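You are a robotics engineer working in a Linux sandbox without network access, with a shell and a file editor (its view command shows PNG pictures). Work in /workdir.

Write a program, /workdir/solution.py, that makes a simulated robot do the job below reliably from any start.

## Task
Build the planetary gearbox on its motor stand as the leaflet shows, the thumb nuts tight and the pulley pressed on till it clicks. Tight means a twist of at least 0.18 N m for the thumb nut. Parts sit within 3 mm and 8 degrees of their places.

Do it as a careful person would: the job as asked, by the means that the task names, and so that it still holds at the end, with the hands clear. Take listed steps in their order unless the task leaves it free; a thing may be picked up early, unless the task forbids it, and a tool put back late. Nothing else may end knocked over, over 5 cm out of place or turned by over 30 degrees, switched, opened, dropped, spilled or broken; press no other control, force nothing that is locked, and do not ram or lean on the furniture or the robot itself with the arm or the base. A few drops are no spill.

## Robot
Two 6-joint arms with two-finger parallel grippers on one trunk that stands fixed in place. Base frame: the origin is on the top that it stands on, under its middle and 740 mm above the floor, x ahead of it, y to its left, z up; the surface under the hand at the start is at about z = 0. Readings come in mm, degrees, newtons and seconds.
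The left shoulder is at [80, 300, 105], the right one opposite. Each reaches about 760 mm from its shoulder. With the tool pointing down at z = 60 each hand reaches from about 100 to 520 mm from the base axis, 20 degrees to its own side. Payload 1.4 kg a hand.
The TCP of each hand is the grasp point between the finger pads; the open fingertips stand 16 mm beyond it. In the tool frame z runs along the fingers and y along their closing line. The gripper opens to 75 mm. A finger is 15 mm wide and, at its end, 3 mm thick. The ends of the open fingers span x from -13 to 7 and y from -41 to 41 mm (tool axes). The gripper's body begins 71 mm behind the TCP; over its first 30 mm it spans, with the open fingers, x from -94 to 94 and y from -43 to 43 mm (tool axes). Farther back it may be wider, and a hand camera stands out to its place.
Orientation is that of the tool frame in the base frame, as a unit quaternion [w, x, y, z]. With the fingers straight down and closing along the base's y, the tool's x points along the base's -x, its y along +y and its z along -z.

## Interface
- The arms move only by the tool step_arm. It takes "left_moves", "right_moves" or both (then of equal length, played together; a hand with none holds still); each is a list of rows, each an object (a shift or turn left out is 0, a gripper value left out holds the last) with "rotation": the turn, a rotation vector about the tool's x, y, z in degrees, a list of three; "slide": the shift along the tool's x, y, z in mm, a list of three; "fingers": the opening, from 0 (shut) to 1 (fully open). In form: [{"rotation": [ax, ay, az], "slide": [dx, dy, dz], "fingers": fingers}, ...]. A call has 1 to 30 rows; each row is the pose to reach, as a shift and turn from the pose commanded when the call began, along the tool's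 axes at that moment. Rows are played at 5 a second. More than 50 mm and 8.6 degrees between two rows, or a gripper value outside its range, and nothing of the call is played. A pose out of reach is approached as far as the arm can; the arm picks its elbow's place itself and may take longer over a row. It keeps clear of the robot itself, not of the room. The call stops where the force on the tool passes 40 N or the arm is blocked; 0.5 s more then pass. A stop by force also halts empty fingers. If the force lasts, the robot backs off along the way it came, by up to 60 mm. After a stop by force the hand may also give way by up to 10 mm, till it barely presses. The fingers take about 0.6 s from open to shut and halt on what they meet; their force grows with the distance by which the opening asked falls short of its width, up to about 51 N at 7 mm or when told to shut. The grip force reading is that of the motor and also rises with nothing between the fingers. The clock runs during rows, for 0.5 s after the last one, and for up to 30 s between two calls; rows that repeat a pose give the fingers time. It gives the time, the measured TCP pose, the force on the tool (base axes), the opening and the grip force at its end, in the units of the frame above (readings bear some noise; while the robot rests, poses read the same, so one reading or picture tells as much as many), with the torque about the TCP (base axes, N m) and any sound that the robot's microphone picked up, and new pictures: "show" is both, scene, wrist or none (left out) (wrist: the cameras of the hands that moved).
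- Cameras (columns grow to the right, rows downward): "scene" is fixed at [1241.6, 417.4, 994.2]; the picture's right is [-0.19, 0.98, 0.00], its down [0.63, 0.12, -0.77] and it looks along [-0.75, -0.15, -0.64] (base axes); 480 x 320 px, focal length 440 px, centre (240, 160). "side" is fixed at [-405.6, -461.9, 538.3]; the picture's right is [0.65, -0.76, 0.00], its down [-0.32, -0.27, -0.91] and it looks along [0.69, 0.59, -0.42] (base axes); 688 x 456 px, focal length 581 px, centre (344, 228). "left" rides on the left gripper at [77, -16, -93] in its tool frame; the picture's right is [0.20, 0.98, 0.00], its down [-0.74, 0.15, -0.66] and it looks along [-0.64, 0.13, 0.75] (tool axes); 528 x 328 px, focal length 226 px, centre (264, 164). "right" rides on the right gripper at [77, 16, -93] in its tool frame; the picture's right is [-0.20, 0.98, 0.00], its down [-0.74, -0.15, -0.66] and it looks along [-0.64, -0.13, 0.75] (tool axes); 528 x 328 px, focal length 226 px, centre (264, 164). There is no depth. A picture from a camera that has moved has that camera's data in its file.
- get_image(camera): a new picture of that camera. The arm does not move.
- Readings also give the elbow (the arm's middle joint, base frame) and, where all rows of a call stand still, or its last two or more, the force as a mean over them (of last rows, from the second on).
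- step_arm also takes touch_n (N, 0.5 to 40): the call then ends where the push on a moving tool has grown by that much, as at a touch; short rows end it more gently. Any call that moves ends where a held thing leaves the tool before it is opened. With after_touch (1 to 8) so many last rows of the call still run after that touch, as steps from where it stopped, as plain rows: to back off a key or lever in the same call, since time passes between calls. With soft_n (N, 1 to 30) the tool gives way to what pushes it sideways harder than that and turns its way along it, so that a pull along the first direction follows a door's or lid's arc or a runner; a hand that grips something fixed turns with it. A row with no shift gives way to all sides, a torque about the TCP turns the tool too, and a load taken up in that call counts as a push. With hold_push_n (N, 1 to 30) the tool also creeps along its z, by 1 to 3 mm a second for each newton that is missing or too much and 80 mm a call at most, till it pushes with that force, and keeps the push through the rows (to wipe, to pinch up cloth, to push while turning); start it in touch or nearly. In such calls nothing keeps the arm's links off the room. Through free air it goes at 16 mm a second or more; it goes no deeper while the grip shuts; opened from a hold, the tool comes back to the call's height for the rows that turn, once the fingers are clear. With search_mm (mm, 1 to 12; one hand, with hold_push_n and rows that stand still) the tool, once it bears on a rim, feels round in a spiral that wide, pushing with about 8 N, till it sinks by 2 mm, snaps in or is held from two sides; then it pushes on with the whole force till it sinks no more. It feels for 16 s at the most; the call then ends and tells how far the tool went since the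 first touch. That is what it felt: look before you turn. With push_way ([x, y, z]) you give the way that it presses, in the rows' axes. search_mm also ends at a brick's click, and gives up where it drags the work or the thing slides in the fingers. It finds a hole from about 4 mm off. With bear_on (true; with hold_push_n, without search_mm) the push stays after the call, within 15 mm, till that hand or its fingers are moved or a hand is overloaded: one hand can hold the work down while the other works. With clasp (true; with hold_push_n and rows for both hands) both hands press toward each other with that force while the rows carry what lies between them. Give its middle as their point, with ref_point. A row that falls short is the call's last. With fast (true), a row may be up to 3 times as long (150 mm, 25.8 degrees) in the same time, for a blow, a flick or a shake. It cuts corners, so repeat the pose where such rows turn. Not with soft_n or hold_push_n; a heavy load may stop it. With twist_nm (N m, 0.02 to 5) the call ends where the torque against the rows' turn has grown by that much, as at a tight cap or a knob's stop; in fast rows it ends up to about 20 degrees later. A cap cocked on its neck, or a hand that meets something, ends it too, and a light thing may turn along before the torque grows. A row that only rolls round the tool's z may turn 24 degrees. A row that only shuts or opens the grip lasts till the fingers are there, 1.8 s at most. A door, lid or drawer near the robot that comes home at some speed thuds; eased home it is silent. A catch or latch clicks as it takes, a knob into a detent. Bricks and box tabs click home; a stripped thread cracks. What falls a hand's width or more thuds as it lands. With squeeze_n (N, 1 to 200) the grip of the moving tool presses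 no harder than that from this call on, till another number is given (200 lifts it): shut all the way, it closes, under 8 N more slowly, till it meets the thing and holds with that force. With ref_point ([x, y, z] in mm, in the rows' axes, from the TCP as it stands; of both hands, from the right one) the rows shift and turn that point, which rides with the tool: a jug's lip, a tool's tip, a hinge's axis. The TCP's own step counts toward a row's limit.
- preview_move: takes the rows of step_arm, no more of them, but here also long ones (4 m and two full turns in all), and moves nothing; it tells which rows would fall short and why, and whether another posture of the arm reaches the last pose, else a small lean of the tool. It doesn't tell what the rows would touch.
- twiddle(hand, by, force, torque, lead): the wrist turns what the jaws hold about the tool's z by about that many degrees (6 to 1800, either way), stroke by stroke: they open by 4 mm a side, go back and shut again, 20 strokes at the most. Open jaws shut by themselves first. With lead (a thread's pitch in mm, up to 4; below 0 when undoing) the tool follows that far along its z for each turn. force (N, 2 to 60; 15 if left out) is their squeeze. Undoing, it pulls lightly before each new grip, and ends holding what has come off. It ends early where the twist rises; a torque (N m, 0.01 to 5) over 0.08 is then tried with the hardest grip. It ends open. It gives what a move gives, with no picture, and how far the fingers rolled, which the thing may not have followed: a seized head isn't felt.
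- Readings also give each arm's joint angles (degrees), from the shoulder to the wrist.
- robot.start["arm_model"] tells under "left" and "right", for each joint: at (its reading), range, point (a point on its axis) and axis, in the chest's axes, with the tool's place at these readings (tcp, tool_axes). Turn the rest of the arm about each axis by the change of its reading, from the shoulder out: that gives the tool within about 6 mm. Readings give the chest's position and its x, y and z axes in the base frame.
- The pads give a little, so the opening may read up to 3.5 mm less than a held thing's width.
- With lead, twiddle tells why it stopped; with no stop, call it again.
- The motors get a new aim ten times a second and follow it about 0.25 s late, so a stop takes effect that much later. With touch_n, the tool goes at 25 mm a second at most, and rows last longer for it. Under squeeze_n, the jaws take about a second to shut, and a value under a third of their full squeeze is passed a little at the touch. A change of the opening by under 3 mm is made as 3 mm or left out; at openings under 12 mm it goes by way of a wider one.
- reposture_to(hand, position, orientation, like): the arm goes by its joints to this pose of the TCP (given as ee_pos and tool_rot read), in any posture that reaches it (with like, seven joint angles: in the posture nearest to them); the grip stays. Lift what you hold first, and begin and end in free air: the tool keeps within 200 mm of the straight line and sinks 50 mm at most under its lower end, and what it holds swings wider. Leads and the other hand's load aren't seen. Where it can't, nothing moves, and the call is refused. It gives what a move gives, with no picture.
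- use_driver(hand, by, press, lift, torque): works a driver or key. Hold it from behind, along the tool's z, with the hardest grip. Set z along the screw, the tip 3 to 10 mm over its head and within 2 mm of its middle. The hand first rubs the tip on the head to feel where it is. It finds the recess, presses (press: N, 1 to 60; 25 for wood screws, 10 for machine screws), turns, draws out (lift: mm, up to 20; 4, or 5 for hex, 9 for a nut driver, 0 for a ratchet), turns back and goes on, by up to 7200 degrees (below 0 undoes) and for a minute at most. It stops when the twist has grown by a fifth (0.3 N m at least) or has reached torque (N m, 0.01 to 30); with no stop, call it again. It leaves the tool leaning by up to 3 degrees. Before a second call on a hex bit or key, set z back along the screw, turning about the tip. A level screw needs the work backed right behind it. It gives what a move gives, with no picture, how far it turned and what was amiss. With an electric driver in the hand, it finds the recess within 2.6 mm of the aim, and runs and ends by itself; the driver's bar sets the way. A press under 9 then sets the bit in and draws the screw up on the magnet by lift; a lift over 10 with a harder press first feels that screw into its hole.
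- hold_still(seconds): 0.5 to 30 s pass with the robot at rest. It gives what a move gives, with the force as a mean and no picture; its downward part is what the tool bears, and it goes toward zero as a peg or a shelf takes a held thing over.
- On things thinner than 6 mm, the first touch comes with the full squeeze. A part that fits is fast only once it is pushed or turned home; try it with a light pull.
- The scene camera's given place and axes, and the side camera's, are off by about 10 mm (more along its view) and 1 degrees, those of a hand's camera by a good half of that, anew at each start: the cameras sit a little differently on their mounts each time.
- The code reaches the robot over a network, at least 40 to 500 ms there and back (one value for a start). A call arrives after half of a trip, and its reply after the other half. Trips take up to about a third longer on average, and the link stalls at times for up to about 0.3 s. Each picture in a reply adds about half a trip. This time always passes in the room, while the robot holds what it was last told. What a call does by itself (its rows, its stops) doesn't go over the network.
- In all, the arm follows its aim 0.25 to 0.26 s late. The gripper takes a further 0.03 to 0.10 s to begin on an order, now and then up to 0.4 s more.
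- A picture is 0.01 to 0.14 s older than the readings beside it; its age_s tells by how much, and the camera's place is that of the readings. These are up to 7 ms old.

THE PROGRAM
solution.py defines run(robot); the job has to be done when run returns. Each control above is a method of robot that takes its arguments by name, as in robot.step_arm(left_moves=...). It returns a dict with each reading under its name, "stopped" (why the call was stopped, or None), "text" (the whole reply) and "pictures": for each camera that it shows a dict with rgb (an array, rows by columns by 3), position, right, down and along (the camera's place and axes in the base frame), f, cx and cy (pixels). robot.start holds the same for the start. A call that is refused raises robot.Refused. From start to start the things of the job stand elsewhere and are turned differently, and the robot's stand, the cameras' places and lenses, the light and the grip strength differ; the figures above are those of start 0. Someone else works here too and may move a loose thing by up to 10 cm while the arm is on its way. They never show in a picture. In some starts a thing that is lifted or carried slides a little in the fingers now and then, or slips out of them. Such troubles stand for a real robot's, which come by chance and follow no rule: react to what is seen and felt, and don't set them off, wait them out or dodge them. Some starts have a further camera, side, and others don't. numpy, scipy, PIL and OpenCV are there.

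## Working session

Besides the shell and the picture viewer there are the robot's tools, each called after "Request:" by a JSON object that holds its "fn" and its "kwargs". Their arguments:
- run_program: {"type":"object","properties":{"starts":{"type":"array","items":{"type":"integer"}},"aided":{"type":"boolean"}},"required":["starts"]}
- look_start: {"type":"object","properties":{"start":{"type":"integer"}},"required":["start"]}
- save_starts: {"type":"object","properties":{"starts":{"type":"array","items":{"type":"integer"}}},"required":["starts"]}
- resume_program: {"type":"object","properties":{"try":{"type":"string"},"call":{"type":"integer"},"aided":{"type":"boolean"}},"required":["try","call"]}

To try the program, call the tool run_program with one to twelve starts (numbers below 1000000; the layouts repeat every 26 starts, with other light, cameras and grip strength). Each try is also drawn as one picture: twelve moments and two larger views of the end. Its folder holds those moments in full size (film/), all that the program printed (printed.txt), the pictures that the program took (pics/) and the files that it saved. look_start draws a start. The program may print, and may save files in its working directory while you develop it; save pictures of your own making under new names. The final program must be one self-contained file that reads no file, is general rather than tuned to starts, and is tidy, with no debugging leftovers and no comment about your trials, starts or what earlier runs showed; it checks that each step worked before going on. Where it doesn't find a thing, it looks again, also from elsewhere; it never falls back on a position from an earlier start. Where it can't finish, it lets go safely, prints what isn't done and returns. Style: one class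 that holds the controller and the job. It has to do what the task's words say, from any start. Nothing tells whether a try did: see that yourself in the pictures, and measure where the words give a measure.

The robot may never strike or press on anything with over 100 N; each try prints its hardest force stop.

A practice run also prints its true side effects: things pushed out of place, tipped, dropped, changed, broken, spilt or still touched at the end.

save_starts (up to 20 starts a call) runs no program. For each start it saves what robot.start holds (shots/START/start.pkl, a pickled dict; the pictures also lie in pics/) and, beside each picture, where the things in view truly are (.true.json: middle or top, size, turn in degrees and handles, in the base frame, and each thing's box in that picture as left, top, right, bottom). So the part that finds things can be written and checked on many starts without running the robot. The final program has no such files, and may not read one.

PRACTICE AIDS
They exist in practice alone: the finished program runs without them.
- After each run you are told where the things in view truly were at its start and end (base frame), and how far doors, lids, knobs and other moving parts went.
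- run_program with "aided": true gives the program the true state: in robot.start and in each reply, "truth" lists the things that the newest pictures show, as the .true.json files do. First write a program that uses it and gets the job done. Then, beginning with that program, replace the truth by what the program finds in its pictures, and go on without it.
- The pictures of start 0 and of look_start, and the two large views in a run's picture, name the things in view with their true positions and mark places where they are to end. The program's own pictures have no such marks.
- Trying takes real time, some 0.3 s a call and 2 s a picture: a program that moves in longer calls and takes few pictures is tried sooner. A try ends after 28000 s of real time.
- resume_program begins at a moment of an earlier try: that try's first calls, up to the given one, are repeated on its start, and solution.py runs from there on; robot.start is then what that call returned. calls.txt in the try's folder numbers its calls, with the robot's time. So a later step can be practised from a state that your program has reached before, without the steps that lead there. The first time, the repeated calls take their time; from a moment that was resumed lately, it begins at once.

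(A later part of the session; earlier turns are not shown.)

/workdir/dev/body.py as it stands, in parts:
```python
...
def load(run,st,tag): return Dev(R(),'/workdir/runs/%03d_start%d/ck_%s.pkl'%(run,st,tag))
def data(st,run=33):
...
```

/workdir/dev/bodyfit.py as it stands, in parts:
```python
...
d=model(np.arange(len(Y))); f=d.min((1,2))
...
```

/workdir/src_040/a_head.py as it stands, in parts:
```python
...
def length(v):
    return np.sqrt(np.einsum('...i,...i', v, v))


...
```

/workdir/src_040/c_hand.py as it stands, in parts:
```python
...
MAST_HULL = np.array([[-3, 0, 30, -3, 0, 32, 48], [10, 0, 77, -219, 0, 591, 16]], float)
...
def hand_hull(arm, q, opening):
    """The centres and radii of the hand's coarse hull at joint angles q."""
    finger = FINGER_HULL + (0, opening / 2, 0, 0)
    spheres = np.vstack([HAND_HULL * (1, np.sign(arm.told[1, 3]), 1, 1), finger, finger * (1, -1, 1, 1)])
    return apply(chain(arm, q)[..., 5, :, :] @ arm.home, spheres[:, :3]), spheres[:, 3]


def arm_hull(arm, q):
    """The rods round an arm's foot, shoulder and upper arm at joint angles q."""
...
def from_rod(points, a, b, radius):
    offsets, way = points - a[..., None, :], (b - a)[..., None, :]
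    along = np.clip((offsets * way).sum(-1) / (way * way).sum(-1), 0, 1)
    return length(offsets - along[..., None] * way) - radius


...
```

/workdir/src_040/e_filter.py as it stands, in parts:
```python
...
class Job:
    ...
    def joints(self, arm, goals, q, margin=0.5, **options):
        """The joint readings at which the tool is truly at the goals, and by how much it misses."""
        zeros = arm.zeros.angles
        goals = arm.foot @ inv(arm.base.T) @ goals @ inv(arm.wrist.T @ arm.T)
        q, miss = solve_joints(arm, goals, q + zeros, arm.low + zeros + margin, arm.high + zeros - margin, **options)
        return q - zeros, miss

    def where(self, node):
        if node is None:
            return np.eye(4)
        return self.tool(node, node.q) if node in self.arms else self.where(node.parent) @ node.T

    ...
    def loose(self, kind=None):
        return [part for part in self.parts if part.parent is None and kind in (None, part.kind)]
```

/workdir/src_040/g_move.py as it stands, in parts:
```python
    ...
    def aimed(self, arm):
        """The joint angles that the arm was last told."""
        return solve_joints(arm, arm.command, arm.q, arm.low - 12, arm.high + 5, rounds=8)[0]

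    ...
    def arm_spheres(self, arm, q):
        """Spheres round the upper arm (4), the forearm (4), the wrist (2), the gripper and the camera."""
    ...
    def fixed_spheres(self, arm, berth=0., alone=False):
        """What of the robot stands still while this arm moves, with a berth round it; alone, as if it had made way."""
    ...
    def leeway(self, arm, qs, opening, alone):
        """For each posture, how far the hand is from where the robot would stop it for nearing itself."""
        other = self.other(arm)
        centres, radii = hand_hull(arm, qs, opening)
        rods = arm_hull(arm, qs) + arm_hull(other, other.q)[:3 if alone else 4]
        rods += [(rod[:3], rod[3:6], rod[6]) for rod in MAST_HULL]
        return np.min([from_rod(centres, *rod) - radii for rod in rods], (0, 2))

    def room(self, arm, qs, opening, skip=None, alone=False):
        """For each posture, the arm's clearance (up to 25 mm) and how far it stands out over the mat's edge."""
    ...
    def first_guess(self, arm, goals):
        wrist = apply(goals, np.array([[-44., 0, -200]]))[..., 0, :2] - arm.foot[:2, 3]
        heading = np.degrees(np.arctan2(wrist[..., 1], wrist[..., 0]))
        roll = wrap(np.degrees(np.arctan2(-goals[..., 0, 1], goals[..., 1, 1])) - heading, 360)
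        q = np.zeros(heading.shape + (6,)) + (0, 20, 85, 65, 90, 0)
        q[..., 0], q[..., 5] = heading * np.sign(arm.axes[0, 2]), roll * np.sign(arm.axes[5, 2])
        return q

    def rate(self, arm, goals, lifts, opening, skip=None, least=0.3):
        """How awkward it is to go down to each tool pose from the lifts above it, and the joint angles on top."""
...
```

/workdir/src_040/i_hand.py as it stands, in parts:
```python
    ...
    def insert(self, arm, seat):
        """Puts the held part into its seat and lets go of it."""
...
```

View /workdir/runs/040_start37/film.png

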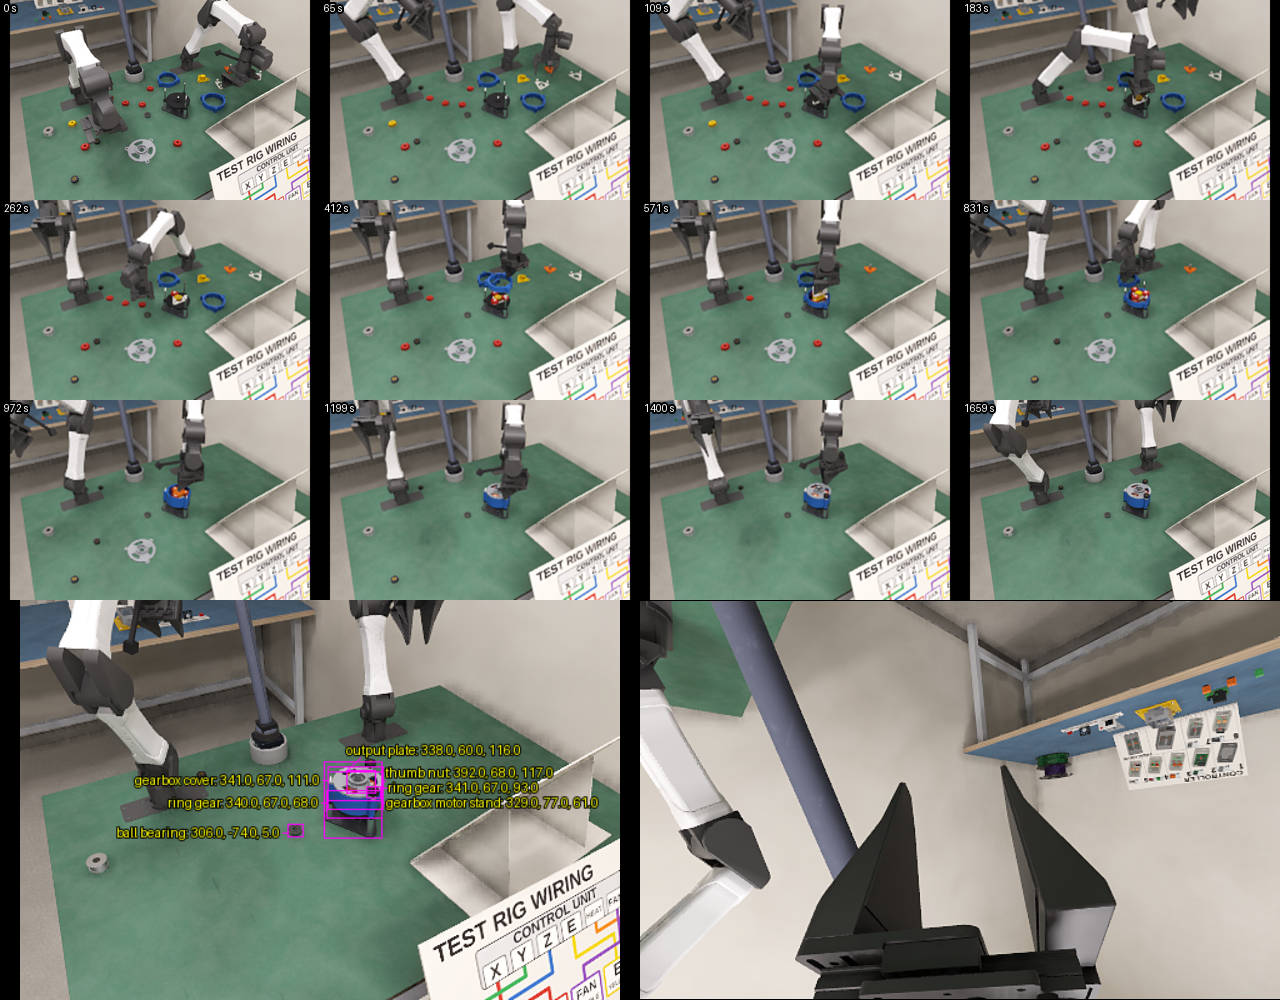

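```bash
cd /workdir; cat > /tmp/t37.py <<'E'
import sys; sys.path.insert(0,'/workdir/dev')
from body import *
j=load(40,37,'fail1')
seat=j.seat
print(seat.kind, seat.least, seat.detour, seat.builder.side)
nut=j.loose('nut')[0]; print(nut.T[:3,3],[a.foot[:3,3] for a in j.arms])
for arm in j.arms:
    hold=j.holds['nut'][0]
    goals=j.where(nut)@hold.T
    costs,qs=j.rate(arm,goals,(0,hold.depth+20),hold.opening,nut,-3)
    o=costs.argsort()[:14]
    print(arm.side,arm.low,arm.high)
    for i in o:
        if not np.isfinite(costs[i]): break
        q0=j.joints(arm,goals[i],qs[i])[0]
        q2=np.array([q0,qs[i]])
        print('  %.1f'%costs[i],hold.tilt[i],qs[i].round(),'onward %.1f'%seat.costs[arm.side,hold.width][i],'room',j.room(arm,q2,hold.opening,nut,True)[0],'leeway',j.leeway(arm,q2,hold.opening,True))
E
OMP_NUM_THREADS=1 python3 /tmp/t37.py
```

```text
nut 0.3 8.0 left
[   2.53 -197.22   -0.  ] [array([ 60.1, 299.9,   0. ]), array([  60.1, -300.1,    0. ])]
left [-148.  -88.   10.  -88.    2. -118.] [173. 118. 175.  88. 178. 118.]
right [-148.  -88.   10.  -88.    2. -118.] [173. 118. 175.  88. 178. 118.]
  0.2 0 [133. -31. 143.  64.  87. -52.] onward 1.5 room [ 6.99 11.7 ] leeway [13.47 16.7 ]
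  0.8 10 [121. -37. 144.  62.  80. -49.] onward 0.1 room [ 5.27 10.66] leeway [11.24 15.66]
  2.7 0 [136. -33. 144.  65.  87. -64.] onward 1.5 room [3.87 8.14] leeway [ 8.87 13.14]
  4.4 -15 [151. -22. 142.  66.  99. -48.] onward 1.1 room [ 7.33 10.06] leeway [12.33 15.06]
  5.0 -15 [102. -10. 134.  66.  82.  21.] onward 1.1 room [2.55 6.06] leeway [ 7.55 11.06]
  5.1 10 [122. -37. 144.  64.  78. -63.] onward 0.1 room [2.5  7.19] leeway [ 7.5  12.19]
  5.9 -15 [139. -14. 137.  66.  95. -30.] onward 1.1 room [ 4.5  11.94] leeway [ 9.5  16.94]
  6.8 0 [130. -28. 142.  63.  87. -40.] onward 1.5 room [ 1.78 14.53] leeway [ 6.78 19.93]
  8.0 -28 [129.   4. 127.  72.  93. -10.] onward 5.2 room [3.16 7.7 ] leeway [11.01 15.25]
  8.3 -15 [145. -18. 139.  66.  97. -39.] onward 1.1 room [ 7.6  15.39] leeway [17.84 20.39]
  9.2 -15 [156. -28. 145.  66. 101. -58.] onward 1.1 room [1.98 4.98] leeway [6.98 9.98]
  10.8 -36 [130.  12. 124.  75.  94.  -9.] onward 9.1 room [ 7.19 16.42] leeway [20.88 22.27]
  11.0 -28 [137.   2. 129.  71.  96. -17.] onward 5.2 room [ 6.09 10.15] leeway [11.16 15.73]
  11.4 -28 [159. -10. 140.  67. 106. -38.] onward 5.2 room [ 7.92 10.3 ] leeway [14.48 15.3 ]
```

```bash
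cd /workdir; cat > /tmp/t37b.py <<'E'
import sys; sys.path.insert(0,'/workdir/dev')
from body import *
for k in range(1,9):
    j=load(40,37,'fail%d'%k); arm=j.arms[1]; other=j.arms[0]
    c,r=hand_hull(arm,arm.q[None],arm.width)
    rods=arm_hull(arm,arm.q[None])+[(rod[:3], rod[3:6], rod[6]) for rod in MAST_HULL]
    D=np.array([(from_rod(c,*rod)-r)[0] for rod in rods])
    i=np.dstack(np.unravel_index(D.ravel().argsort()[:3],D.shape))[0]
    print(k,arm.q.round(1),j.aimed(arm).round(1),'w %.0f'%arm.width,[(tuple(map(int,x)),round(float(D[tuple(x)]),1)) for x in i], 'zeros',arm.zeros.angles.round(1), arm.read[:3,3].round(), j.reply['right_ft_force'])
j=load(40,37,'fail1'); nut=j.loose('nut')[0]; arm=j.arms[0]; hold=j.holds['nut'][0]
goals=j.where(nut)@hold.T
q,miss=j.joints(arm,goals,j.first_guess(arm,goals),margin=2.5)
ok=np.nonzero(miss<0.5)[0]; print(len(ok))
cl=j.room(arm,q[ok],hold.opening,nut,True)[0]
for i,c in sorted(zip(ok,cl),key=lambda x:-x[1])[:10]:
    centres,radii=j.arm_spheres(arm,q[i]); fx=j.fixed_spheres(arm,24,True); d=length(centres[5:,None]-fx[:,:3])-radii[5:,None]-fx[:,3]
    a,b=np.unravel_index(d.argmin(),d.shape)
    print(hold.tilt[i],q[i].round(),round(c,1),j.leeway(arm,q[i][None],hold.opening,True),a+5,fx[b].round())
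E
OMP_NUM_THREADS=1 python3 /tmp/t37b.py; cat dev/bodyfit.py | head -70; cat dev/tail_probe.py
```

```text
1 [133.1 -29.5 145.4  58.6  86.8 -49.7] [133.1 -29.5 145.4  58.8  86.9 -49.8] w 41 [((0, 6), 19.6), ((2, 7), 20.6), ((3, 7), 27.0)] zeros [-0.4  1.  -0.3  3.2  1.9 -0.3] [ -12. -188.   38.] [-3.4, -1.8, -0.8]
2 [128.  -32.7 144.5  60.   84.5 -50. ] [128.  -32.7 144.5  60.   84.5 -50. ] w 40 [((0, 6), 20.2), ((2, 7), 20.3), ((3, 7), 25.7)] zeros [-0.4  0.9 -0.3  3.2  1.9 -0.3] [  -8. -184.   47.] [-4.3, 0.5, -2.8]
3 [102.2 -13.7 130.8  71.   86.   16.2] [102.2 -13.7 130.8  71.   86.   16.2] w 40 [((0, 9), 18.8), ((3, 4), 34.3), ((0, 6), 41.7)] zeros [-0.4  0.9 -0.3  3.2  1.9 -0.3] [  10. -180.   72.] [1.1, -1.4, 1.6]
4 [150.3 -21.8 144.8  60.   97.9 -48.7] [150.3 -21.8 144.8  60.   97.9 -48.7] w 39 [((0, 6), 18.2), ((2, 7), 21.3), ((1, 7), 27.2)] zeros [-0.4  0.9 -0.2  3.1  1.9 -0.3] [ -16. -193.   34.] [-5.4, 0.6, 2.4]
5 [100.8 -13.8 129.7  72.4  87.   15.9] [100.8 -13.8 129.7  72.4  87.   15.9] w 39 [((0, 9), 20.6), ((3, 4), 34.5), ((0, 6), 40.7)] zeros [-0.4  0.9 -0.2  3.1  1.9 -0.3] [  16. -179.   77.] [-0.1, 0.9, 1.9]
6 [120.8 -35.8 150.   53.5  79.2 -45.4] [120.8 -35.8 150.   53.5  79.2 -45.4] w 39 [((1, 5), 5.8), ((1, 4), 9.3), ((2, 5), 13.1)] zeros [-0.3  0.8 -0.2  3.1  1.9 -0.2] [  -9. -184.   29.] [-1.4, 1.9, 2.6]
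7 [127.2   7.6 129.1  68.9  92.2  -8.9] [127.2   7.3 128.8  68.7  92.1  -8.9] w 39 [((3, 4), 10.9), ((3, 5), 16.3), ((0, 9), 22.5)] zeros [-0.3  0.9 -0.1  3.   1.9 -0.2] [  -4. -193.   32.] [-2.3, 2.5, -0.2]
8 [142.  -27.7 138.3  73.7  99.8 -56.2] [142.  -27.7 138.3  73.7  99.8 -56.2] w 39 [((0, 6), 14.0), ((3, 7), 17.5), ((2, 7), 19.6)] zeros [-0.3  0.9 -0.1  3.   1.9 -0.2] [  16. -184.   80.] [1.2, 2.0, 1.3]
76
0 [101.  60.  36.  81.  90. -93.] -5.6 [1.42] 8 [  60. -300.  200.   94.]
-28 [109.  67.  31.  84. 118. -83.] -7.8 [10.25] 5 [-42.   0. 210.  38.]
30 [ 99.  37.  80.  35. 105.  22.] -15.6 [-10.55] 15 [  60. -300.  150.   94.]
-15 [106.  62.  36.  81. 105. -88.] -16.0 [6.42] 5 [-50.   0. 235.  38.]
0 [ 101.   55.   46.   77.   90. -108.] -17.1 [2.17] 22 [  60. -300.  150.   94.]
38 [98. 30. 95. 16. 99.  7.] -18.9 [-13.85] 6 [-50.   0. 235.  38.]
45 [ 99.  26. 104.   3. 101.   6.] -19.5 [-11.98] 6 [-50.   0. 235.  38.]
30 [100.  40.  74.  42. 112.  37.] -20.1 [-6.34] 5 [-57.   0. 260.  38.]
30 [97. 35. 83. 30. 97.  7.] -21.1 [-16.06] 15 [  60. -300.  150.   94.]
38 [100.  32.  91.  21. 109.  21.] -21.6 [-7.89] 6 [-50.   0. 235.  38.]
import sys; sys.path.insert(0,'/workdir/dev')
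from body import *
F,Y,OP,SG=[],[],[],[]
rng=np.random.default_rng(0)
for st in 0,2,1,5:
    j,arm,free,pairs=data(st); s=1 if st%2==0 else -1
    # canonical link frames: origin at the joint, axes as at q=0
    free=free[rng.random(len(free))<0.25]
    for rows,lab in (free,2),(pairs[:,:7],1),(pairs[:,[0,7,8,9,10,11,12]],-1):
        q=rows[:,1:]; L=chain(arm,q); T=L[:,5]@arm.home; L0=chain(arm,np.array([0,0,90,0,90,0.])); 
        def frame(k,p): return L[:,k]@inv(L0[k])@place(*apply(L0[k],p[None])[0])
        fr=np.stack([T,np.broadcast_to(arm.foot,T.shape),frame(0,np.r_[arm.pivots[0,:2],0]),frame(1,arm.pivots[1]),np.broadcast_to(np.eye(4),T.shape),frame(3,arm.pivots[3]),frame(2,arm.pivots[2])],1)
        F.append(fr); Y.append(np.full(len(q),lab)); OP.append(rows[:,0]); SG.append(np.full(len(q),s))
    print(st,arm.foot[:3,3],apply(L0[1],arm.pivots[2][None])-apply(L0[1],arm.pivots[1][None]),apply(L0[3],arm.pivots[4][None])-apply(L0[3],arm.pivots[3][None]),apply(L0[2],arm.pivots[3][None])-apply(L0[2],arm.pivots[2][None]))
F,Y,OP,SG=map(np.concatenate,(F,Y,OP,SG))
# moving spheres: kind 0 plain, 1 mirrored with the arm's side, 2 finger pair, 3 pair
M=np.array([[-44,0,-140,40],[-44,0,-100,40],[-44,25,-82,30],[77,-16,-93,25],[40,-8,-110,15],[-3,4,8,10],[-15,8,-20,15],[-35,12,-48,22],[-44,0,-180,40],[70,-16,-120,15]],float); K=[0,0,3,1,1,2,2,2,0,1]
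C=np.array([[0,-75,30,0,75,30,40],[0,0,30,0,0,70,45],[20,-30,105,20,30,105,45],[0,0,0,0,0,264,40],[0,0,10,0,0,40,50],[0,0,70,-170,0,640,15]],float); B=[1,1,2,3,4,4]
ex=[(m,sg) for m in range(len(M)) for sg in ((1,-1) if K[m]>=2 else (1,))]; em=np.array([e[0] for e in ex]); es=np.array([e[1] for e in ex]); ek=np.array(K)[em]
REL=np.stack([inv(F[:,b])@F[:,0] for b in B],1)
def model(i,grad=False):
    sy=np.where(ek==1,SG[i,None],es); c=np.broadcast_to(M[em,:3],(len(i),len(em),3)).copy(); c[...,1]=(c[...,1]+(ek==2)*OP[i,None]/2)*sy
    x=apply(REL[i],c[:,None]); a,b=C[:,None,:3],C[:,None,3:6]; t=np.clip(((x-a)*(b-a)).sum(-1)/((b-a)**2).sum(-1),0,1); v=x-a-t[...,None]*(b-a)
    d=length(v)-C[:,None,6]-M[em,3]
    if not grad: return d
    return d,unit(v),t,sy
mM,vM,mC,vC=0*M,0*M,0*C,0*C
bd=np.nonzero(Y!=2)[0]; fr=np.nonzero(Y==2)[0]
for it in range(3000):
    i=np.r_[rng.choice(bd,500),rng.choice(fr,200)]; d,n,t,sy=model(i,True); tau=4*(1-it/3000)+0.7
    w=np.exp(-(d-d.min((1,2),keepdims=True))/tau); w/=w.sum((1,2),keepdims=True); f=d.min((1,2)); y=np.sign(Y[i])
    g=-y/(1+np.exp(np.clip(y*f/1.5,-30,30)))*np.where(y<0,1.5,1); w=w*g[:,None,None]
    gC=np.c_[-(w[...,None]*n*(1-t[...,None])).sum((0,2)),-(w[...,None]*n*t[...,None]).sum((0,2)),-w.sum((0,2))]
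    nl=np.einsum('nkab,nkma->nkmb',REL[i][...,:3,:3],n); gm=(w[...,None]*nl).sum(1); gm[...,1]*=sy
    gM=np.zeros_like(M); np.add.at(gM,em,np.c_[gm.sum(0),-w.sum((0,1))]); gM[np.array(K)==0,1]=0
    for P,G,m,v in (M,gM,mM,vM),(C,gC,mC,vC):
        m+=0.1*(G-m); v+=0.01*(G*G-v); P-=0.6*(1-it/3100)*m/(np.sqrt(v/(1-0.99**(it+1)))+0.05)
d=model(np.arange(len(Y))); f=d.min((1,2))
print('blocked',np.percentile(f[Y<0],[1,50,90,95,99,99.8,100]),'\nfree at boundary',np.percentile(f[Y==1],[0,1,5,10,50]),'\nfree',np.percentile(f[Y==2],[0,0.1,1,5]))
print(M.round()); print(C.round()); k=d[Y<0].reshape((Y<0).sum(),-1).argmin(1); H=np.zeros((len(C),len(M)),int); np.add.at(H,(k//len(em),em[k%len(em)]),1); print(H)
for i in np.nonzero((Y<0)&(f>5))[0][:25]: k=d[i].argmin(); print('%.0f'%f[i],k//len(em),em[k%len(em)],OP[i],SG[i],F[i,0,:3,3].round(),tilt_of(F[i,0]@DOWN).round())
def run(robot):
    import re
    j=Dev(robot); st=int(os.getcwd().split('start')[-1]); rng=np.random.default_rng(st)
    arm=j.arms[st%2]; out=[]; t0=time.time()
    for a in j.arms:
        q=a.q; up=j.joints(a,place(x=-10,z=60)@j.where(a),q,margin=3,firmness=25.)[0]
        for g in up,j.drawn_in(a,q[0]): j.play(a,j.steps_between(a,j.aimed(a),g,20,5),14)
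    sgn=1 if arm.side=='left' else -1
    home=np.array([0,-10,90,80,90,0.])
    for opening in (47,14,75):
        j.play(arm,j.steps_between(arm,j.aimed(arm),home,20,5),opening)
        t1=time.time(); n=0
        while time.time()-t1<150:
            tilt=rng.choice(TILTS+(0,0,10,-15)); z=rng.choice([10,12,15,30,50,80,120,160,200])
            if rng.random()<0.7:
                ang=rng.uniform(-150,150); d=np.r_[polar(1,ang),0]; inner=arm.foot[:3,3]+d*50; outer=arm.foot[:3,3]+d*290
            else:
                ang=rng.uniform(-180,180); d=np.r_[polar(1,ang),0]; inner=d*20; outer=d*220
            yaw=rng.uniform(-180,180)
            goals=place(*np.linspace(outer,inner,25)[:,:2].T,z,yaw)@leant(tilt)
            q=j.first_guess(arm,goals[0]); qs=[]
            for g in goals:
                q,miss=solve_joints(arm,g,q,arm.low+1,arm.high-1)
                if miss>0.5: break
                qs.append(q)
            if len(qs)<8: continue
            mid=home.copy(); mid[0]=qs[0][0]
            path=np.vstack([np.linspace(home,mid,3)[1:],np.linspace(mid,qs[0],4)[1:-1],qs])
            poses=chain(arm,path)[:,5]@arm.home
            steps=gap(arm.command,poses)
            rows=[dict(slide=s[:3].tolist(),rotation=np.degrees(s[3:]).tolist()) for s in steps]
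            try: r=robot.preview_move(**{arm.side+'_moves':rows})
            except robot.Refused as e: print('refused',str(e)[:100]); continue
            out.append((opening,path,r['text'],j.other(arm).q.copy())); n+=1
            if n<6: print(r['text'][:300])
        print('opening',opening,n,flush=True)
        pickle.dump(out,open('probe.pkl','wb'))
    j.checkpoint('probe')
```

```bash
cd /workdir; ls -d runs/*_start11 runs/*_start37; for d in runs/*_start11 runs/039_start37; do echo $d; grep -n "grasp nut\|^Step\|END\|out of reach" $d/printed.txt | cut -c1-220; done; python3 - <<'E'
import json,glob
for s in (11,37):
    for f in glob.glob('/workdir/shots/%d/pics/*scene*.true.json'%s)+glob.glob('/workdir/shots/%d/*.true.json'%s): print(f)
E
cat layouts.py | head -30
```

```text
runs/039_start37
runs/040_start37
runs/*_start11
runs/039_start37
15:Step 2 (sun): the sun is not where it was seen.
20:Step 2 (sun): no clear way was found for the right arm.
21:Step 2 (sun): no clear way was found for the right arm.
24:Step 2 (sun): no clear way was found for the right arm.
27:Step 2 (sun): no clear way was found for the right arm.
28:Step 2 (sun): no clear way was found for the right arm.
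31:Step 2 (sun): no clear way was found for the right arm.
34:Step 2 (sun): no clear way was found for the right arm.
35:Step 2 (sun): no clear way was found for the right arm.
38:Step 2 (sun): no clear way was found for the right arm.
41:Step 2 (sun): no clear way was found for the right arm.
42:Step 2 (sun): no clear way was found for the right arm.
48:END built 1 real 485
/workdir/shots/11/pics/000_scene.true.json
import json, numpy as np, cv2, pickle, glob
tiles=[]
col={'gearbox motor stand':(0,0,0),'planet carrier':(160,160,160),'sun gear':(0,200,255),'planet gear':(0,0,255),'ring gear':(255,0,0),'geared carrier plate':(0,220,220),'output plate':(0,128,255),'gearbox cover':(120,120,60),'ball bearing':(255,0,255)}
names=set()
for i in range(26):
    T={}
    for f in glob.glob(f'shots/{i}/pics/*.true.json'):
        for t in json.load(open(f))['things']:
            T[(t['name'],tuple(t['centre']))]=t
    d=pickle.load(open(f'shots/{i}/start.pkl','rb'))
    im=np.full((280,400,3),255,np.uint8)
    P=lambda x,y:(int(200-y/4),int(200-x/4))
    for s in(300,-300): cv2.circle(im,P(60,s),12,(0,150,0),-1)
    cv2.circle(im,P(0,0),10,(0,150,0),-1)
    for t in T.values():
        names.add(t['name'])
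        cv2.circle(im,P(*t['centre'][:2]),int(t['size'][0]/8),col.get(t['name'],(0,100,100)),2)
    for h in('left','right'): cv2.drawMarker(im,P(*d[h+'_ee_pos'][:2]),(0,150,0))
    cv2.putText(im,str(i),(5,20),0,0.7,(0,0,0),2); cv2.rectangle(im,(0,0),(399,279),(0,0,0))
    tiles.append(im)
    st=[t for t in T.values() if 'stand' in t['name']][0]
    print(i,len(T),list(d['pictures']),st['centre'],st['yaw'],st['size'],d['left_ee_pos'],d['right_ee_pos'],d['chest position'], d['pictures']['left']['f'])
print(names)
while len(tiles)%4: tiles.append(tiles[0]*0)
cv2.imwrite('view/layouts.png',np.vstack([np.hstack(tiles[j:j+4]) for j in range(0,len(tiles),4)]))ls: cannot access 'runs/*_start11': No such file or directory
grep: runs/*_start11/printed.txt: No such file or directory
```

```bash
cd /workdir; grep -h "out of reach" runs/03[6-9]_*/printed.txt runs/040_*/printed.txt | grep -o "row [0-9]*: [^\"]*" | sed 's/row [0-9]*: //' | sed 's/;.*//' | sort | uniq -c; grep -c "out of reach" runs/03[6-9]_*/printed.txt runs/040_*/printed.txt | grep -v ":0"; grep -h "grasp " runs/03[6-9]_*/printed.txt runs/040_*/printed.txt | python3 -c "
import sys,re,numpy as np
out=[]
for l in sys.stdin:
    m=re.search(r'grasp (.*?) (left|right) at \[\s*(-?[\d.]+)\s+(-?[\d.]+)\s*\]',l)
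    if m:
        x,y=float(m[3]),float(m[4]); d=min(np.hypot(x-60,y-300),np.hypot(x-60,y+300),np.hypot(x,y)+30); out.append((d,l.strip()))
out.sort()
for d,l in out[:30]: print(round(d),l)
"
```

```text
      1 the arm can't take that pose from this posture
      8 the arm would meet the robot's body
runs/036_start34/printed.txt:8
runs/036_start45/printed.txt:1
runs/036_start47/printed.txt:2
runs/039_start34/printed.txt:2
runs/040_start37/printed.txt:9
runs/040_start49/printed.txt:1
88 grasp nut right at [ 142. -268.] cost 7.2 tilt 15 direct True q [  4. -13. 142.  64.  83.  16.]
91 grasp planet right at [ -31. -294.] cost 27.9 tilt 36 direct False q [152.   5. 137.  74.  80.   8.]
96 grasp nut right at [ 115. -221.] cost 6.6 tilt 15 direct True q [ 26. -13. 142.  67.  81.  24.]
105 grasp planet left at [165. 293.] cost 2.4 tilt 15 direct True q [-15. -12. 141.  63.  86.  21.]
107 grasp planet left at [ 75. -19.] cost 9.0 tilt 28 direct True q [ 68.  27. 101.  63.  62.  57.]
110 grasp planet right at [ 141. -225.] cost 8.9 tilt 15 direct False q [ 33.  -6. 136.  64.  87.  11.]
111 grasp planet right at [ 120. -207.] cost 8.9 tilt 15 direct False q [ 50.  -9. 137.  63.  87.  15.]
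112 grasp planet right at [ 163. -256.] cost 8.6 tilt 15 direct False q [ -2. -10. 140.  65.  81.  26.]
113 grasp planet right at [ 166. -262.] cost 9.6 tilt 28 direct False q [ 54.  -1. 139.  67. 103. -35.]
115 grasp planet right at [ 145. -223.] cost 8.5 tilt 0 direct False q [ 32. -26. 145.  59.  89.  32.]
116 grasp planet left at [-27. 223.] cost 9.2 tilt 15 direct False q [125.  -8. 137.  65.  85.  16.]
117 grasp nut right at [   3. -198.] cost 14.6 tilt 10 direct True q [121. -36. 147.  57.  80. -46.]
117 grasp planet right at [ 147. -222.] cost 9.7 tilt 28 direct False q [ 35.   8. 129.  70.  84.   4.]
118 grasp carrier left at [138. 389.] cost 0.7 tilt 0 direct True q [-33. -23. 141.  60.  91. -36.]
118 grasp planet left at [-30. 223.] cost 9.4 tilt 15 direct False q [125.  -8. 137.  65.  85.  16.]
119 grasp bearing right at [ 179. -306.] cost 8.9 tilt 15 direct False q [ -6.  -1. 133.  65.  89.  14.]
119 grasp planet left at [-16. 208.] cost 1.2 tilt 0 direct True q [144. -28. 145.  59.  91. -47.]
119 grasp nut left at [ 40. -80.] cost 2.5 tilt 15 direct True q [82. 41. 72. 77. 77. 48.]
120 grasp carrier left at [141. 388.] cost 0.7 tilt 0 direct True q [-33. -23. 141.  60.  91. -36.]
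122 grasp bearing right at [ 179. -327.] cost 8.9 tilt 15 direct False q [-24.  -6. 138.  63.  87.  16.]
122 grasp planet right at [ 104. -186.] cost 4.8 tilt 15 direct True q [ 55.  -5. 135.  62.  83.  18.]
122 grasp sun right at [ 126. -403.] cost 2.8 tilt 10 direct True q [-52. -35. 147.  58.  82. -47.]
124 grasp bearing right at [ 181. -329.] cost 8.5 tilt 15 direct False q [-25.  -7. 138.  64.  87.  17.]
126 grasp pulley left at [73. 62.] cost 0.9 tilt 0 direct True q [ 77.  -1. 125.  55.  89.  58.]
127 grasp pulley right at [ 149. -210.] cost 8.8 tilt 10 direct False q [ 44. -34. 146.  58.  94.  27.]
129 grasp nut left at [-76.  63.] cost 9.7 tilt 15 direct False q [130.  22. 101.  69.  97. -33.]
129 grasp bearing left at [58. 80.] cost 2.1 tilt 15 direct True q [ 70.   5. 126.  59.  75.  57.]
130 grasp geared plate left at [190. 305.] cost 0.5 tilt 0 direct True q [ -9. -21. 140.  60.  91.  21.]
130 grasp nut right at [ 161. -218.] cost 4.7 tilt 15 direct True q [ 30.  -4. 135.  65.  87.  16.]
130 grasp bearing right at [-100.   -6.] cost 11.9 tilt 38 direct True q [133.  21. 100.  64. 125. 105.]
```

```bash
cd /workdir; ls -d runs/033*; cat > /tmp/t37c.py <<'E'
import sys; sys.path.insert(0,'/workdir/dev')
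from body import *
import collections
out=collections.defaultdict(list)
for st in 0,2,1,5:
    try: j,arm,free,pairs=data(st)
    except Exception as e: print(e); continue
    for p in pairs:
        q=np.array([p[1:7],p[7:]])
        c,r=hand_hull(arm,q,p[0])
        rods=arm_hull(arm,q)+[(rod[:3], rod[3:6], rod[6]) for rod in MAST_HULL]
        D=np.array([(from_rod(c,*rod)-r) for rod in rods])
        i=np.unravel_index(D[:,1].argmin(),D[:,1].shape)
        out[tuple(map(int,i))].append((D[:,0].min(),D[:,1].min(),p[0]))
for k in sorted(out):
    a=np.array(out[k]); print(k,len(a),'free',np.percentile(a[:,0],[0,50,100]).round(),'blocked',np.percentile(a[:,1],[0,50,90,100]).round())
E
OMP_NUM_THREADS=1 python3 /tmp/t37c.py; grep -h "out of reach" runs/036_start34/printed.txt runs/036_start4[57]/printed.txt runs/039_start34/printed.txt runs/040_start49/printed.txt | cut -c1-250
```

```text
runs/033_start0
runs/033_start1
runs/033_start2
runs/033_start5
(0, 1) 33 free [-8.  2. 10.] blocked [-14.  -6.  -3.   3.]
(0, 2) 1 free [9. 9. 9.] blocked [-0. -0. -0. -0.]
(0, 3) 10 free [-3.  2.  9.] blocked [-12.  -5.  -2.   0.]
(0, 4) 133 free [-10.   2.  12.] blocked [-18.  -6.  -0.   4.]
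(0, 5) 30 free [-6.  0.  7.] blocked [-12.  -6.   0.   5.]
(0, 6) 147 free [-6.  3. 13.] blocked [-15.  -5.  -0.   4.]
(0, 7) 132 free [-4.  3. 10.] blocked [-12.  -4.  -1.   2.]
(0, 8) 74 free [-15.   2.  14.] blocked [-18.  -6.  -1.   4.]
(0, 9) 149 free [-7.  2. 23.] blocked [-16.  -6.   1.  29.]
(0, 10) 139 free [-6.  3. 10.] blocked [-12.  -4.  -0.   2.]
(0, 11) 88 free [-10.   3.  15.] blocked [-15.  -5.   0.   6.]
(1, 4) 72 free [-2.  3.  9.] blocked [-9. -3.  1.  4.]
(1, 5) 54 free [-3.  2.  9.] blocked [-9. -4. -0.  5.]
(1, 6) 1 free [-0. -0. -0.] blocked [-7. -7. -7. -7.]
(1, 7) 15 free [-2.  3.  8.] blocked [-11.  -6.  -1.  -0.]
(1, 8) 1 free [9. 9. 9.] blocked [0. 0. 0. 0.]
(1, 10) 10 free [-4.  2. 11.] blocked [-12.  -6.  -1.   2.]
(1, 11) 1 free [8. 8. 8.] blocked [-1. -1. -1. -1.]
(2, 1) 195 free [-8.  4. 17.] blocked [-17.  -5.   0.   7.]
(2, 2) 6 free [-3.  1.  6.] blocked [-9. -5. -2. -0.]
(2, 3) 4 free [1. 4. 8.] blocked [-5. -2.  1.  2.]
(2, 4) 121 free [-6.  5. 12.] blocked [-11.  -3.   1.   4.]
(2, 5) 28 free [-2.  5. 10.] blocked [-6. -1.  1.  2.]
(2, 6) 30 free [-4.  2.  9.] blocked [-11.  -7.  -3.  -0.]
(2, 7) 97 free [-3.  4. 11.] blocked [-13.  -5.  -1.   3.]
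(2, 8) 43 free [-6.  3.  9.] blocked [-14.  -6.  -2.   1.]
(2, 9) 27 free [-3.  3. 10.] blocked [-11.  -5.  -1.   0.]
(2, 10) 104 free [-3.  3. 11.] blocked [-12.  -5.  -1.   3.]
(2, 11) 45 free [-4.  3. 11.] blocked [-12.  -6.  -2.   4.]
(3, 1) 30 free [-5.  5.  8.] blocked [-12.  -2.  -1.   0.]
(3, 4) 337 free [-7.  4. 30.] blocked [-11.  -3.   0.  34.]
(3, 5) 127 free [-3.  4. 12.] blocked [-9. -2.  2.  3.]
(3, 6) 58 free [ 0.  6. 13.] blocked [-8. -2.  1.  4.]
(3, 7) 66 free [-3.  3.  9.] blocked [-12.  -5.  -1.   1.]
(3, 8) 15 free [-5.  3.  5.] blocked [-12.  -5.  -3.  -2.]
(3, 9) 60 free [-1.  7. 11.] blocked [-8. -2.  1.  3.]
(3, 10) 65 free [-3.  3.  8.] blocked [-10.  -6.  -2.  -0.]
(3, 11) 11 free [-5.  3.  9.] blocked [-13.  -5.  -1.   2.]
(4, 1) 5 free [ 2.  5. 53.] blocked [-4. -2. 27. 46.]
(4, 2) 1 free [6. 6. 6.] blocked [-1. -1. -1. -1.]
(4, 3) 6 free [-4.  2. 14.] blocked [-10.  -4.   6.  10.]
(4, 4) 9 free [-5.  4. 12.] blocked [-11.  -1.   2.   5.]
(4, 5) 8 free [-4.  2. 17.] blocked [-11.   0.   5.  13.]
(4, 6) 60 free [-6.  5. 22.] blocked [-12.  -3.   1.  14.]
(4, 7) 34 free [-2.  3. 45.] blocked [-9. -4. 19. 38.]
(4, 8) 26 free [-8.  2. 19.] blocked [-15.  -4.  -0.  12.]
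(4, 9) 60 free [-1.  5. 57.] blocked [-9. -2.  4. 49.]
(4, 10) 37 free [-3.  4. 82.] blocked [-9. -3. 13. 74.]
(4, 11) 33 free [-3.  2. 91.] blocked [-10.  -4.   9.  83.]
(5, 0) 98 free [-13.   5.  57.] blocked [-16.  -2.  34.  50.]
(5, 1) 10 free [-5.  6. 47.] blocked [-9. -2. 39. 40.]
(5, 2) 39 free [-24.  -2.  50.] blocked [-31.  -9.  12.  43.]
(5, 3) 29 free [-8.  4. 30.] blocked [-16.  -3.   7.  22.]
(5, 4) 57 free [-5.  4. 43.] blocked [-11.  -3.  11.  37.]
(5, 5) 21 free [-4.  3. 21.] blocked [-9. -4.  3. 30.]
(5, 6) 26 free [-4.  3.  7.] blocked [-12.  -4.   0.   7.]
(5, 7) 14 free [-3.  4. 42.] blocked [-10.  -2.  16.  34.]
(5, 8) 38 free [-17.   3.  19.] blocked [-24.  -4.   0.  12.]
(5, 9) 21 free [-4.  4.  9.] blocked [-12.  -3.   2.   2.]
(5, 10) 10 free [-1.  3. 30.] blocked [-8. -3. 20. 23.]
(5, 11) 50 free [-6.  4. 30.] blocked [-13.  -3.   3.  23.]
Step 11 (planet): the planet is out of reach.
Step 11 (planet): the planet is out of reach.
Step 11 (planet): the planet is out of reach.
Step 11 (planet): the planet is out of reach.
Step 11 (planet): the planet is out of reach.
Step 11 (planet): the planet is out of reach.
Step 11 (planet): the planet is out of reach.
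Step 11 (planet): the planet is out of reach.
Step 1 (carrier): a short straight move is out of reach.
Step 18 (bearing): a short straight move is out of reach.
Step 19 (pulley): a short straight move is out of reach.
Step 11 (planet): the planet was out of reach.
Step 11 (planet): the planet was out of reach.
Step 8 (carrier): the carrier was out of reach.
```

```bash
cd /workdir; cat > /tmp/t37d.py <<'E'
import sys; sys.path.insert(0,'/workdir/dev')
from body import *
def best(arm,q,w):
    c,r=hand_hull(arm,q[None],w)
    rods=arm_hull(arm,q[None])+[(rod[:3], rod[3:6], rod[6]) for rod in MAST_HULL]
    D=np.array([(from_rod(c,*rod)-r)[0] for rod in rods])
    i=np.unravel_index(D.argmin(),D.shape); return '%s %.1f'%(tuple(map(int,i)),D[i])
for k in range(1,9):
    j=load(40,37,'fail%d'%k); arm=j.arms[1]
    print(k,'w',best(arm,arm.q,arm.width),'| 75',best(arm,arm.q,75),'| 0',best(arm,arm.q,0),'| zeros',best(arm,arm.q+arm.zeros.angles,arm.width),'| -zeros',best(arm,arm.q-arm.zeros.angles,arm.width), np.array(j.reply['right_joint angles']), j.reply['text'][:0])
print(j.reply['text'])
for st in 0,2,1,5:
    j=load(33,st,'probe'); print(st,j.arms[st%2].foot[:3,3],j.arms[st%2].zeros.angles)
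E
OMP_NUM_THREADS=1 python3 /tmp/t37d.py
```

```text
1 w (0, 6) 19.6 | 75 (2, 7) 8.0 | 0 (0, 9) 27.6 | zeros (0, 6) 6.2 | -zeros (1, 5) 29.8 [133.1 -29.6   0.  145.5  58.6  86.7 -49.7] 
2 w (0, 6) 20.2 | 75 (2, 7) 7.8 | 0 (0, 9) 27.7 | zeros (0, 6) 7.2 | -zeros (1, 5) 28.3 [128.  -32.8   0.  144.7  59.8  84.5 -49.9] 
3 w (0, 9) 18.8 | 75 (0, 9) 12.4 | 0 (0, 6) 28.4 | zeros (0, 9) 11.5 | -zeros (0, 9) 28.3 [102.2 -13.8   0.  130.9  70.9  86.   16.2] 
4 w (0, 6) 18.2 | 75 (2, 7) 5.6 | 0 (0, 9) 29.0 | zeros (0, 6) 6.0 | -zeros (2, 7) 29.4 [150.3 -21.9   0.  144.9  60.   97.9 -48.7] 
5 w (0, 9) 20.6 | 75 (0, 9) 15.6 | 0 (0, 6) 28.7 | zeros (0, 9) 14.3 | -zeros (0, 9) 29.1 [100.7 -13.8   0.  129.7  72.3  87.   15.8] 
6 w (1, 5) 5.8 | 75 (1, 5) 5.8 | 0 (1, 5) 5.8 | zeros (1, 5) 5.6 | -zeros (1, 5) 8.1 [120.7 -35.9   0.  150.1  53.5  79.1 -45.5] 
7 w (3, 4) 10.9 | 75 (3, 4) 10.9 | 0 (3, 4) 10.9 | zeros (3, 4) 8.7 | -zeros (3, 4) 13.7 [127.4   7.5   0.  129.2  68.8  92.2  -8.8] 
8 w (0, 6) 14.0 | 75 (3, 7) 0.4 | 0 (0, 9) 25.1 | zeros (0, 6) 9.9 | -zeros (0, 6) 21.0 [141.9 -27.8   0.  138.4  73.7  99.8 -56.2] 
time_s: 1648.0
left_ee_pos: [252.8, 249.0, 366.3]
left_tool_rot: [0.414, 0.118, 0.901, -0.052]
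left_ft_force: [0.5, -0.1, 0.5]
left_moment: [-0.02, 0.0, 0.02]
left_width: 39.6
left_grip_force: 0.0
left_joint angles: [15.0, -24.8, 0.0, 71.5, 84.1, 90.2, 0.0]
left_elbow: [-28.1, 323.1, 345.1]
right_ee_pos: [16.4, -184.2, 79.6]
right_tool_rot: [-0.031, 0.983, 0.16, 0.088]
right_ft_force: [1.2, 2.0, 1.3]
right_moment: [0.0, -0.04, -0.03]
right_width: 39.2
right_grip_force: 0.0
right_joint angles: [141.9, -27.8, 0.0, 138.4, 73.7, 99.8, -56.2]
right_elbow: [141.0, -364.1, 338.0]
right hand out of reach, approached as far as the arm can: row 13 (row 13: the arm would meet the robot's body; short by 23.0 mm and 8.0 degrees)
right joints allow a turn about the tool's z of: [40.0, -30.0]
chest position: [0.1, -0.1, 104.8]
chest axes: [[1.0, 0.0, 0.0], [0.0, 1.0, 0.0], [0.0, 0.0, 1.0]]
0 [ 60.  300.1   0. ] [0. 0. 0. 0. 0. 0.]
2 [ 60. 300.   0.] [0. 0. 0. 0. 0. 0.]
1 [  60. -300.    0.] [0. 0. 0. 0. 0. 0.]
5 [  60.  -300.1    0. ] [0. 0. 0. 0. 0. 0.]
```

```bash
cd /workdir; cat > /tmp/t37e.py <<'E'
import sys; sys.path.insert(0,'/workdir/dev')
from body import *
import glob
def best(arm,q,w):
    c,r=hand_hull(arm,q[None],w)
    rods=arm_hull(arm,q[None])+[(rod[:3], rod[3:6], rod[6]) for rod in MAST_HULL]
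    D=np.array([(from_rod(c,*rod)-r)[0] for rod in rods])
    i=np.unravel_index(D.argmin(),D.shape); return D[i],'%s %.1f'%(tuple(map(int,i)),D[i])
W={'nut':39.5,'planet':47.5,'sun':47.5,'bearing':46,'pulley':54,'geared plate':47.5,'output plate':28,'cover':56,'ring':25,'carrier':75}
out=[]
for d in sorted(glob.glob('/workdir/runs/03[6-9]_*')+glob.glob('/workdir/runs/040_*')):
    cks=sorted(glob.glob(d+'/ck_[0-9]*.pkl'))
    if not cks: continue
    try: S=pickle.load(open(cks[-1],'rb'))
    except Exception as e: continue
    L=open(d+'/printed.txt').read().split('\n')
    for n,l in enumerate(L):
        m=re.search(r'grasp (.*?) (left|right) at .* q \[(.*)\]',l)
        if not m: continue
        arm=S['arms'][m[2]=='right']; q=np.array(m[3].split(),float); w=W[m[1]]
        if m[1]=='carrier': continue
        a,b,c=best(arm,q,w),best(arm,q,75),best(arm,q+arm.zeros.angles,w)
        ok=any('width' in x for x in L[n+1:n+4])
        if min(a[0],b[0],c[0])<14: out.append((min(a[0],b[0],c[0]),d[-11:],m[1],'w',a[1],'| 75',b[1],'| z',c[1],ok,'settle' in L[n-1] and L[n-1].strip()))
for o in sorted(out)[:60]: print(*o[1:])
E
OMP_NUM_THREADS=1 python3 /tmp/t37e.py
```

```text
036_start39 nut w (2, 7) 12.8 | 75 (2, 7) -4.7 | z (2, 7) 15.0 True False
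036_start29 planet w (0, 6) 11.7 | 75 (0, 6) 1.4 | z (0, 6) 14.3 True False
039_start55 planet w (0, 6) 11.7 | 75 (0, 6) 1.4 | z (0, 6) 13.4 True False
039_start34 planet w (3, 4) 6.8 | 75 (0, 9) 1.5 | z (3, 4) 9.9 True False
039_start34 nut w (0, 9) 7.1 | 75 (2, 10) 1.6 | z (0, 9) 15.3 True False
040_start59 nut w (2, 10) 20.7 | 75 (2, 10) 4.7 | z (2, 10) 19.9 True False
039_start37 sun w (1, 5) 14.6 | 75 (2, 7) 7.2 | z (2, 7) 4.7 True False
040_start67 bearing w (4, 9) 17.2 | 75 (4, 9) 6.0 | z (4, 9) 19.0 True False
039_start34 nut w (4, 9) 23.9 | 75 (4, 9) 7.0 | z (4, 9) 26.3 True False
040_start53 bearing w (4, 9) 18.4 | 75 (4, 9) 7.1 | z (4, 9) 21.1 True False
039_start42 output plate w (0, 9) 21.3 | 75 (0, 9) 7.2 | z (0, 9) 22.1 True #424 settle [-0.4   0.18  0.35  0.04 -0.14 -0.05]
040_start58 planet w (2, 10) 18.0 | 75 (2, 10) 7.9 | z (2, 10) 10.4 True False
039_start30 planet w (2, 7) 18.4 | 75 (2, 7) 8.4 | z (2, 7) 25.0 False False
040_start67 planet w (4, 9) 19.1 | 75 (4, 9) 8.6 | z (4, 9) 26.4 True False
040_start37 nut w (1, 5) 10.6 | 75 (1, 5) 10.6 | z (0, 6) 9.0 False #656 settle [-2.64 -2.71 -0.43  0.38 -0.49 -0.24]
040_start52 pulley w (4, 9) 16.2 | 75 (4, 9) 9.2 | z (4, 9) 13.4 True False
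040_start58 nut w (4, 9) 28.7 | 75 (4, 9) 11.4 | z (4, 9) 29.4 True False
036_start29 planet w (4, 9) 24.8 | 75 (4, 9) 11.5 | z (4, 9) 26.4 True False
036_start34 sun w (0, 9) 23.6 | 75 (0, 9) 16.7 | z (0, 9) 11.6 True False
039_start55 planet w (4, 9) 24.9 | 75 (4, 9) 11.6 | z (4, 9) 25.8 True False
036_start33 ring w (3, 4) 18.6 | 75 (3, 4) 18.6 | z (3, 4) 11.6 True False
040_start65 nut w (4, 9) 26.0 | 75 (4, 9) 11.8 | z (4, 10) 35.4 True False
039_start34 sun w (0, 9) 23.6 | 75 (0, 9) 16.7 | z (0, 9) 12.0 True False
039_start40 geared plate w (3, 4) 17.8 | 75 (3, 4) 17.8 | z (3, 4) 12.5 True False
036_start27 planet w (2, 10) 18.9 | 75 (2, 10) 14.1 | z (2, 10) 12.8 True False
040_start54 pulley w (2, 4) 13.0 | 75 (2, 4) 13.0 | z (2, 4) 13.3 False False
039_start34 planet w (4, 9) 26.6 | 75 (4, 9) 13.8 | z (4, 9) 13.0 True False
036_start40 geared plate w (3, 4) 17.8 | 75 (3, 4) 17.8 | z (3, 4) 13.1 True False
039_start55 nut w (4, 6) 24.4 | 75 (4, 6) 13.2 | z (4, 6) 23.6 True False
040_start54 nut w (3, 4) 13.4 | 75 (3, 4) 13.4 | z (2, 10) 16.6 False False
039_start42 planet w (3, 4) 19.6 | 75 (3, 4) 19.6 | z (0, 6) 13.6 True False
040_start69 planet w (3, 4) 13.7 | 75 (3, 4) 13.7 | z (3, 4) 16.1 True False
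039_start50 nut w (2, 4) 13.9 | 75 (2, 4) 13.9 | z (2, 4) 19.6 True False
```

```bash
cd /workdir; ls -d runs/*_start[0125]; cat > /tmp/t37f.py <<'E'
import sys; sys.path.insert(0,'/workdir/dev')
from body import *
import glob
for st in 0,2,1,5:
    j,arm,free,pairs=data(st)
    Z=[]
    for f in glob.glob('/workdir/runs/0[23]?_start%d/ck_*.pkl'%st):
        try: S=pickle.load(open(f,'rb')); z=S['arms'][st%2].zeros.angles
        except Exception: continue
        if np.abs(z).max()>0: Z.append(z)
    if not Z: print(st,'none'); continue
    z=np.median(Z,0); print(st,len(Z),z.round(1))
    for share in -1,0,0.5,1:
        q=(pairs[:,1:7]+pairs[:,7:])/2+share*z; res=[]
        for op in 14,47,75:
            qq=q[pairs[:,0]==op]; c,r=hand_hull(arm,qq,op)
            D=np.array([from_rod(c,*rod)-r for rod in arm_hull(arm,qq)])[:,:,6:].min((0,2))
            D0=j.leeway(arm,qq-share*z,op,True); c,r=hand_hull(arm,qq-share*z,op)
            Df=np.array([from_rod(c,*rod)-r for rod in arm_hull(arm,qq-share*z)])[:,:,6:].min((0,2))
            res+=list(D[(Df<=D0+1e-6)&(D0<15)])
        print('  ',share,len(res),np.mean(res).round(1),np.std(res).round(1))
E
OMP_NUM_THREADS=1 python3 /tmp/t37f.py
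```

```text
runs/002_start1
runs/004_start0
runs/005_start1
runs/006_start1
runs/007_start1
runs/007_start2
runs/008_start5
runs/009_start0
runs/010_start5
runs/011_start5
runs/012_start0
runs/013_start1
runs/014_start0
runs/014_start1
runs/015_start1
runs/016_start1
runs/017_start1
runs/018_start0
runs/018_start1
runs/019_start1
runs/020_start1
runs/021_start1
runs/022_start1
runs/023_start1
runs/024_start1
runs/025_start1
runs/026_start1
runs/027_start1
runs/028_start1
runs/029_start1
runs/030_start1
runs/031_start1
runs/032_start0
runs/032_start2
runs/033_start0
runs/033_start1
runs/033_start2
runs/033_start5
0 21 [0.5 1.  0.2 0.7 0.5 5.6]
   -1 347 2.6 4.1
   0 347 -1.1 3.6
   0.5 347 -2.9 3.8
   1 347 -4.7 4.3
2 31 [-0.3  0.3 -0.2  1.9 -1.3  0.9]
   -1 404 3.6 4.3
   0 404 -0.9 3.7
   0.5 404 -3.1 3.7
   1 404 -5.2 3.9
1 30 [-0.5  0.9  0.2  1.4  0.8  4.1]
   -1 405 4.7 3.9
   0 405 -0.7 3.7
   0.5 405 -3.3 3.9
   1 405 -5.8 4.2
5 none
```

```bash
cd /workdir; ls runs/040_start37/look | tail -22 | tr '\n' ' '; ls runs/040_start37/pics | tail -44 | tr '\n' ' '; python3 - <<'E'
import cv2,numpy as np,glob
fs=sorted(glob.glob('/workdir/runs/040_start37/look/*.jpg'))
import pickle
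sel=fs[-29:-23]
print(sel)
ims=[cv2.resize(cv2.imread(f),None,fx=0.6,fy=0.6) for f in sel]
cv2.imwrite('/workdir/view/a.png',np.vstack([np.hstack(ims[i:i+2]) for i in (0,2,4)]))
E
```

```text
217.jpg 218.jpg 219.jpg 220.jpg 221.jpg 222.jpg 223.jpg 224.jpg 225.jpg 226.jpg 227.jpg 228.jpg 229.jpg 230.jpg 231.jpg 232.jpg 233.jpg 234.jpg 235.jpg 236.jpg 237.jpg 238.jpg 676_right.json 676_right.png 678_right.json 678_right.png 681_right.json 681_right.png 688_right.json 688_right.png 691_right.json 691_right.png 693_right.json 693_right.png 696_right.json 696_right.png 698_right.json 698_right.png 702_right.json 702_right.png 706_right.json 706_right.png 709_right.json 709_right.png 711_right.json 711_right.png 713_right.json 713_right.png 715_right.json 715_right.png 717_right.json 717_right.png 724_right.json 724_right.png 726_right.json 726_right.png 728_right.json 728_right.png 730_right.json 730_right.png 733_right.json 733_right.png 736_right.json 736_right.png 740_right.json 740_right.png ['/workdir/runs/040_start37/look/210.jpg', '/workdir/runs/040_start37/look/211.jpg', '/workdir/runs/040_start37/look/212.jpg', '/workdir/runs/040_start37/look/213.jpg', '/workdir/runs/040_start37/look/214.jpg', '/workdir/runs/040_start37/look/215.jpg']
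```

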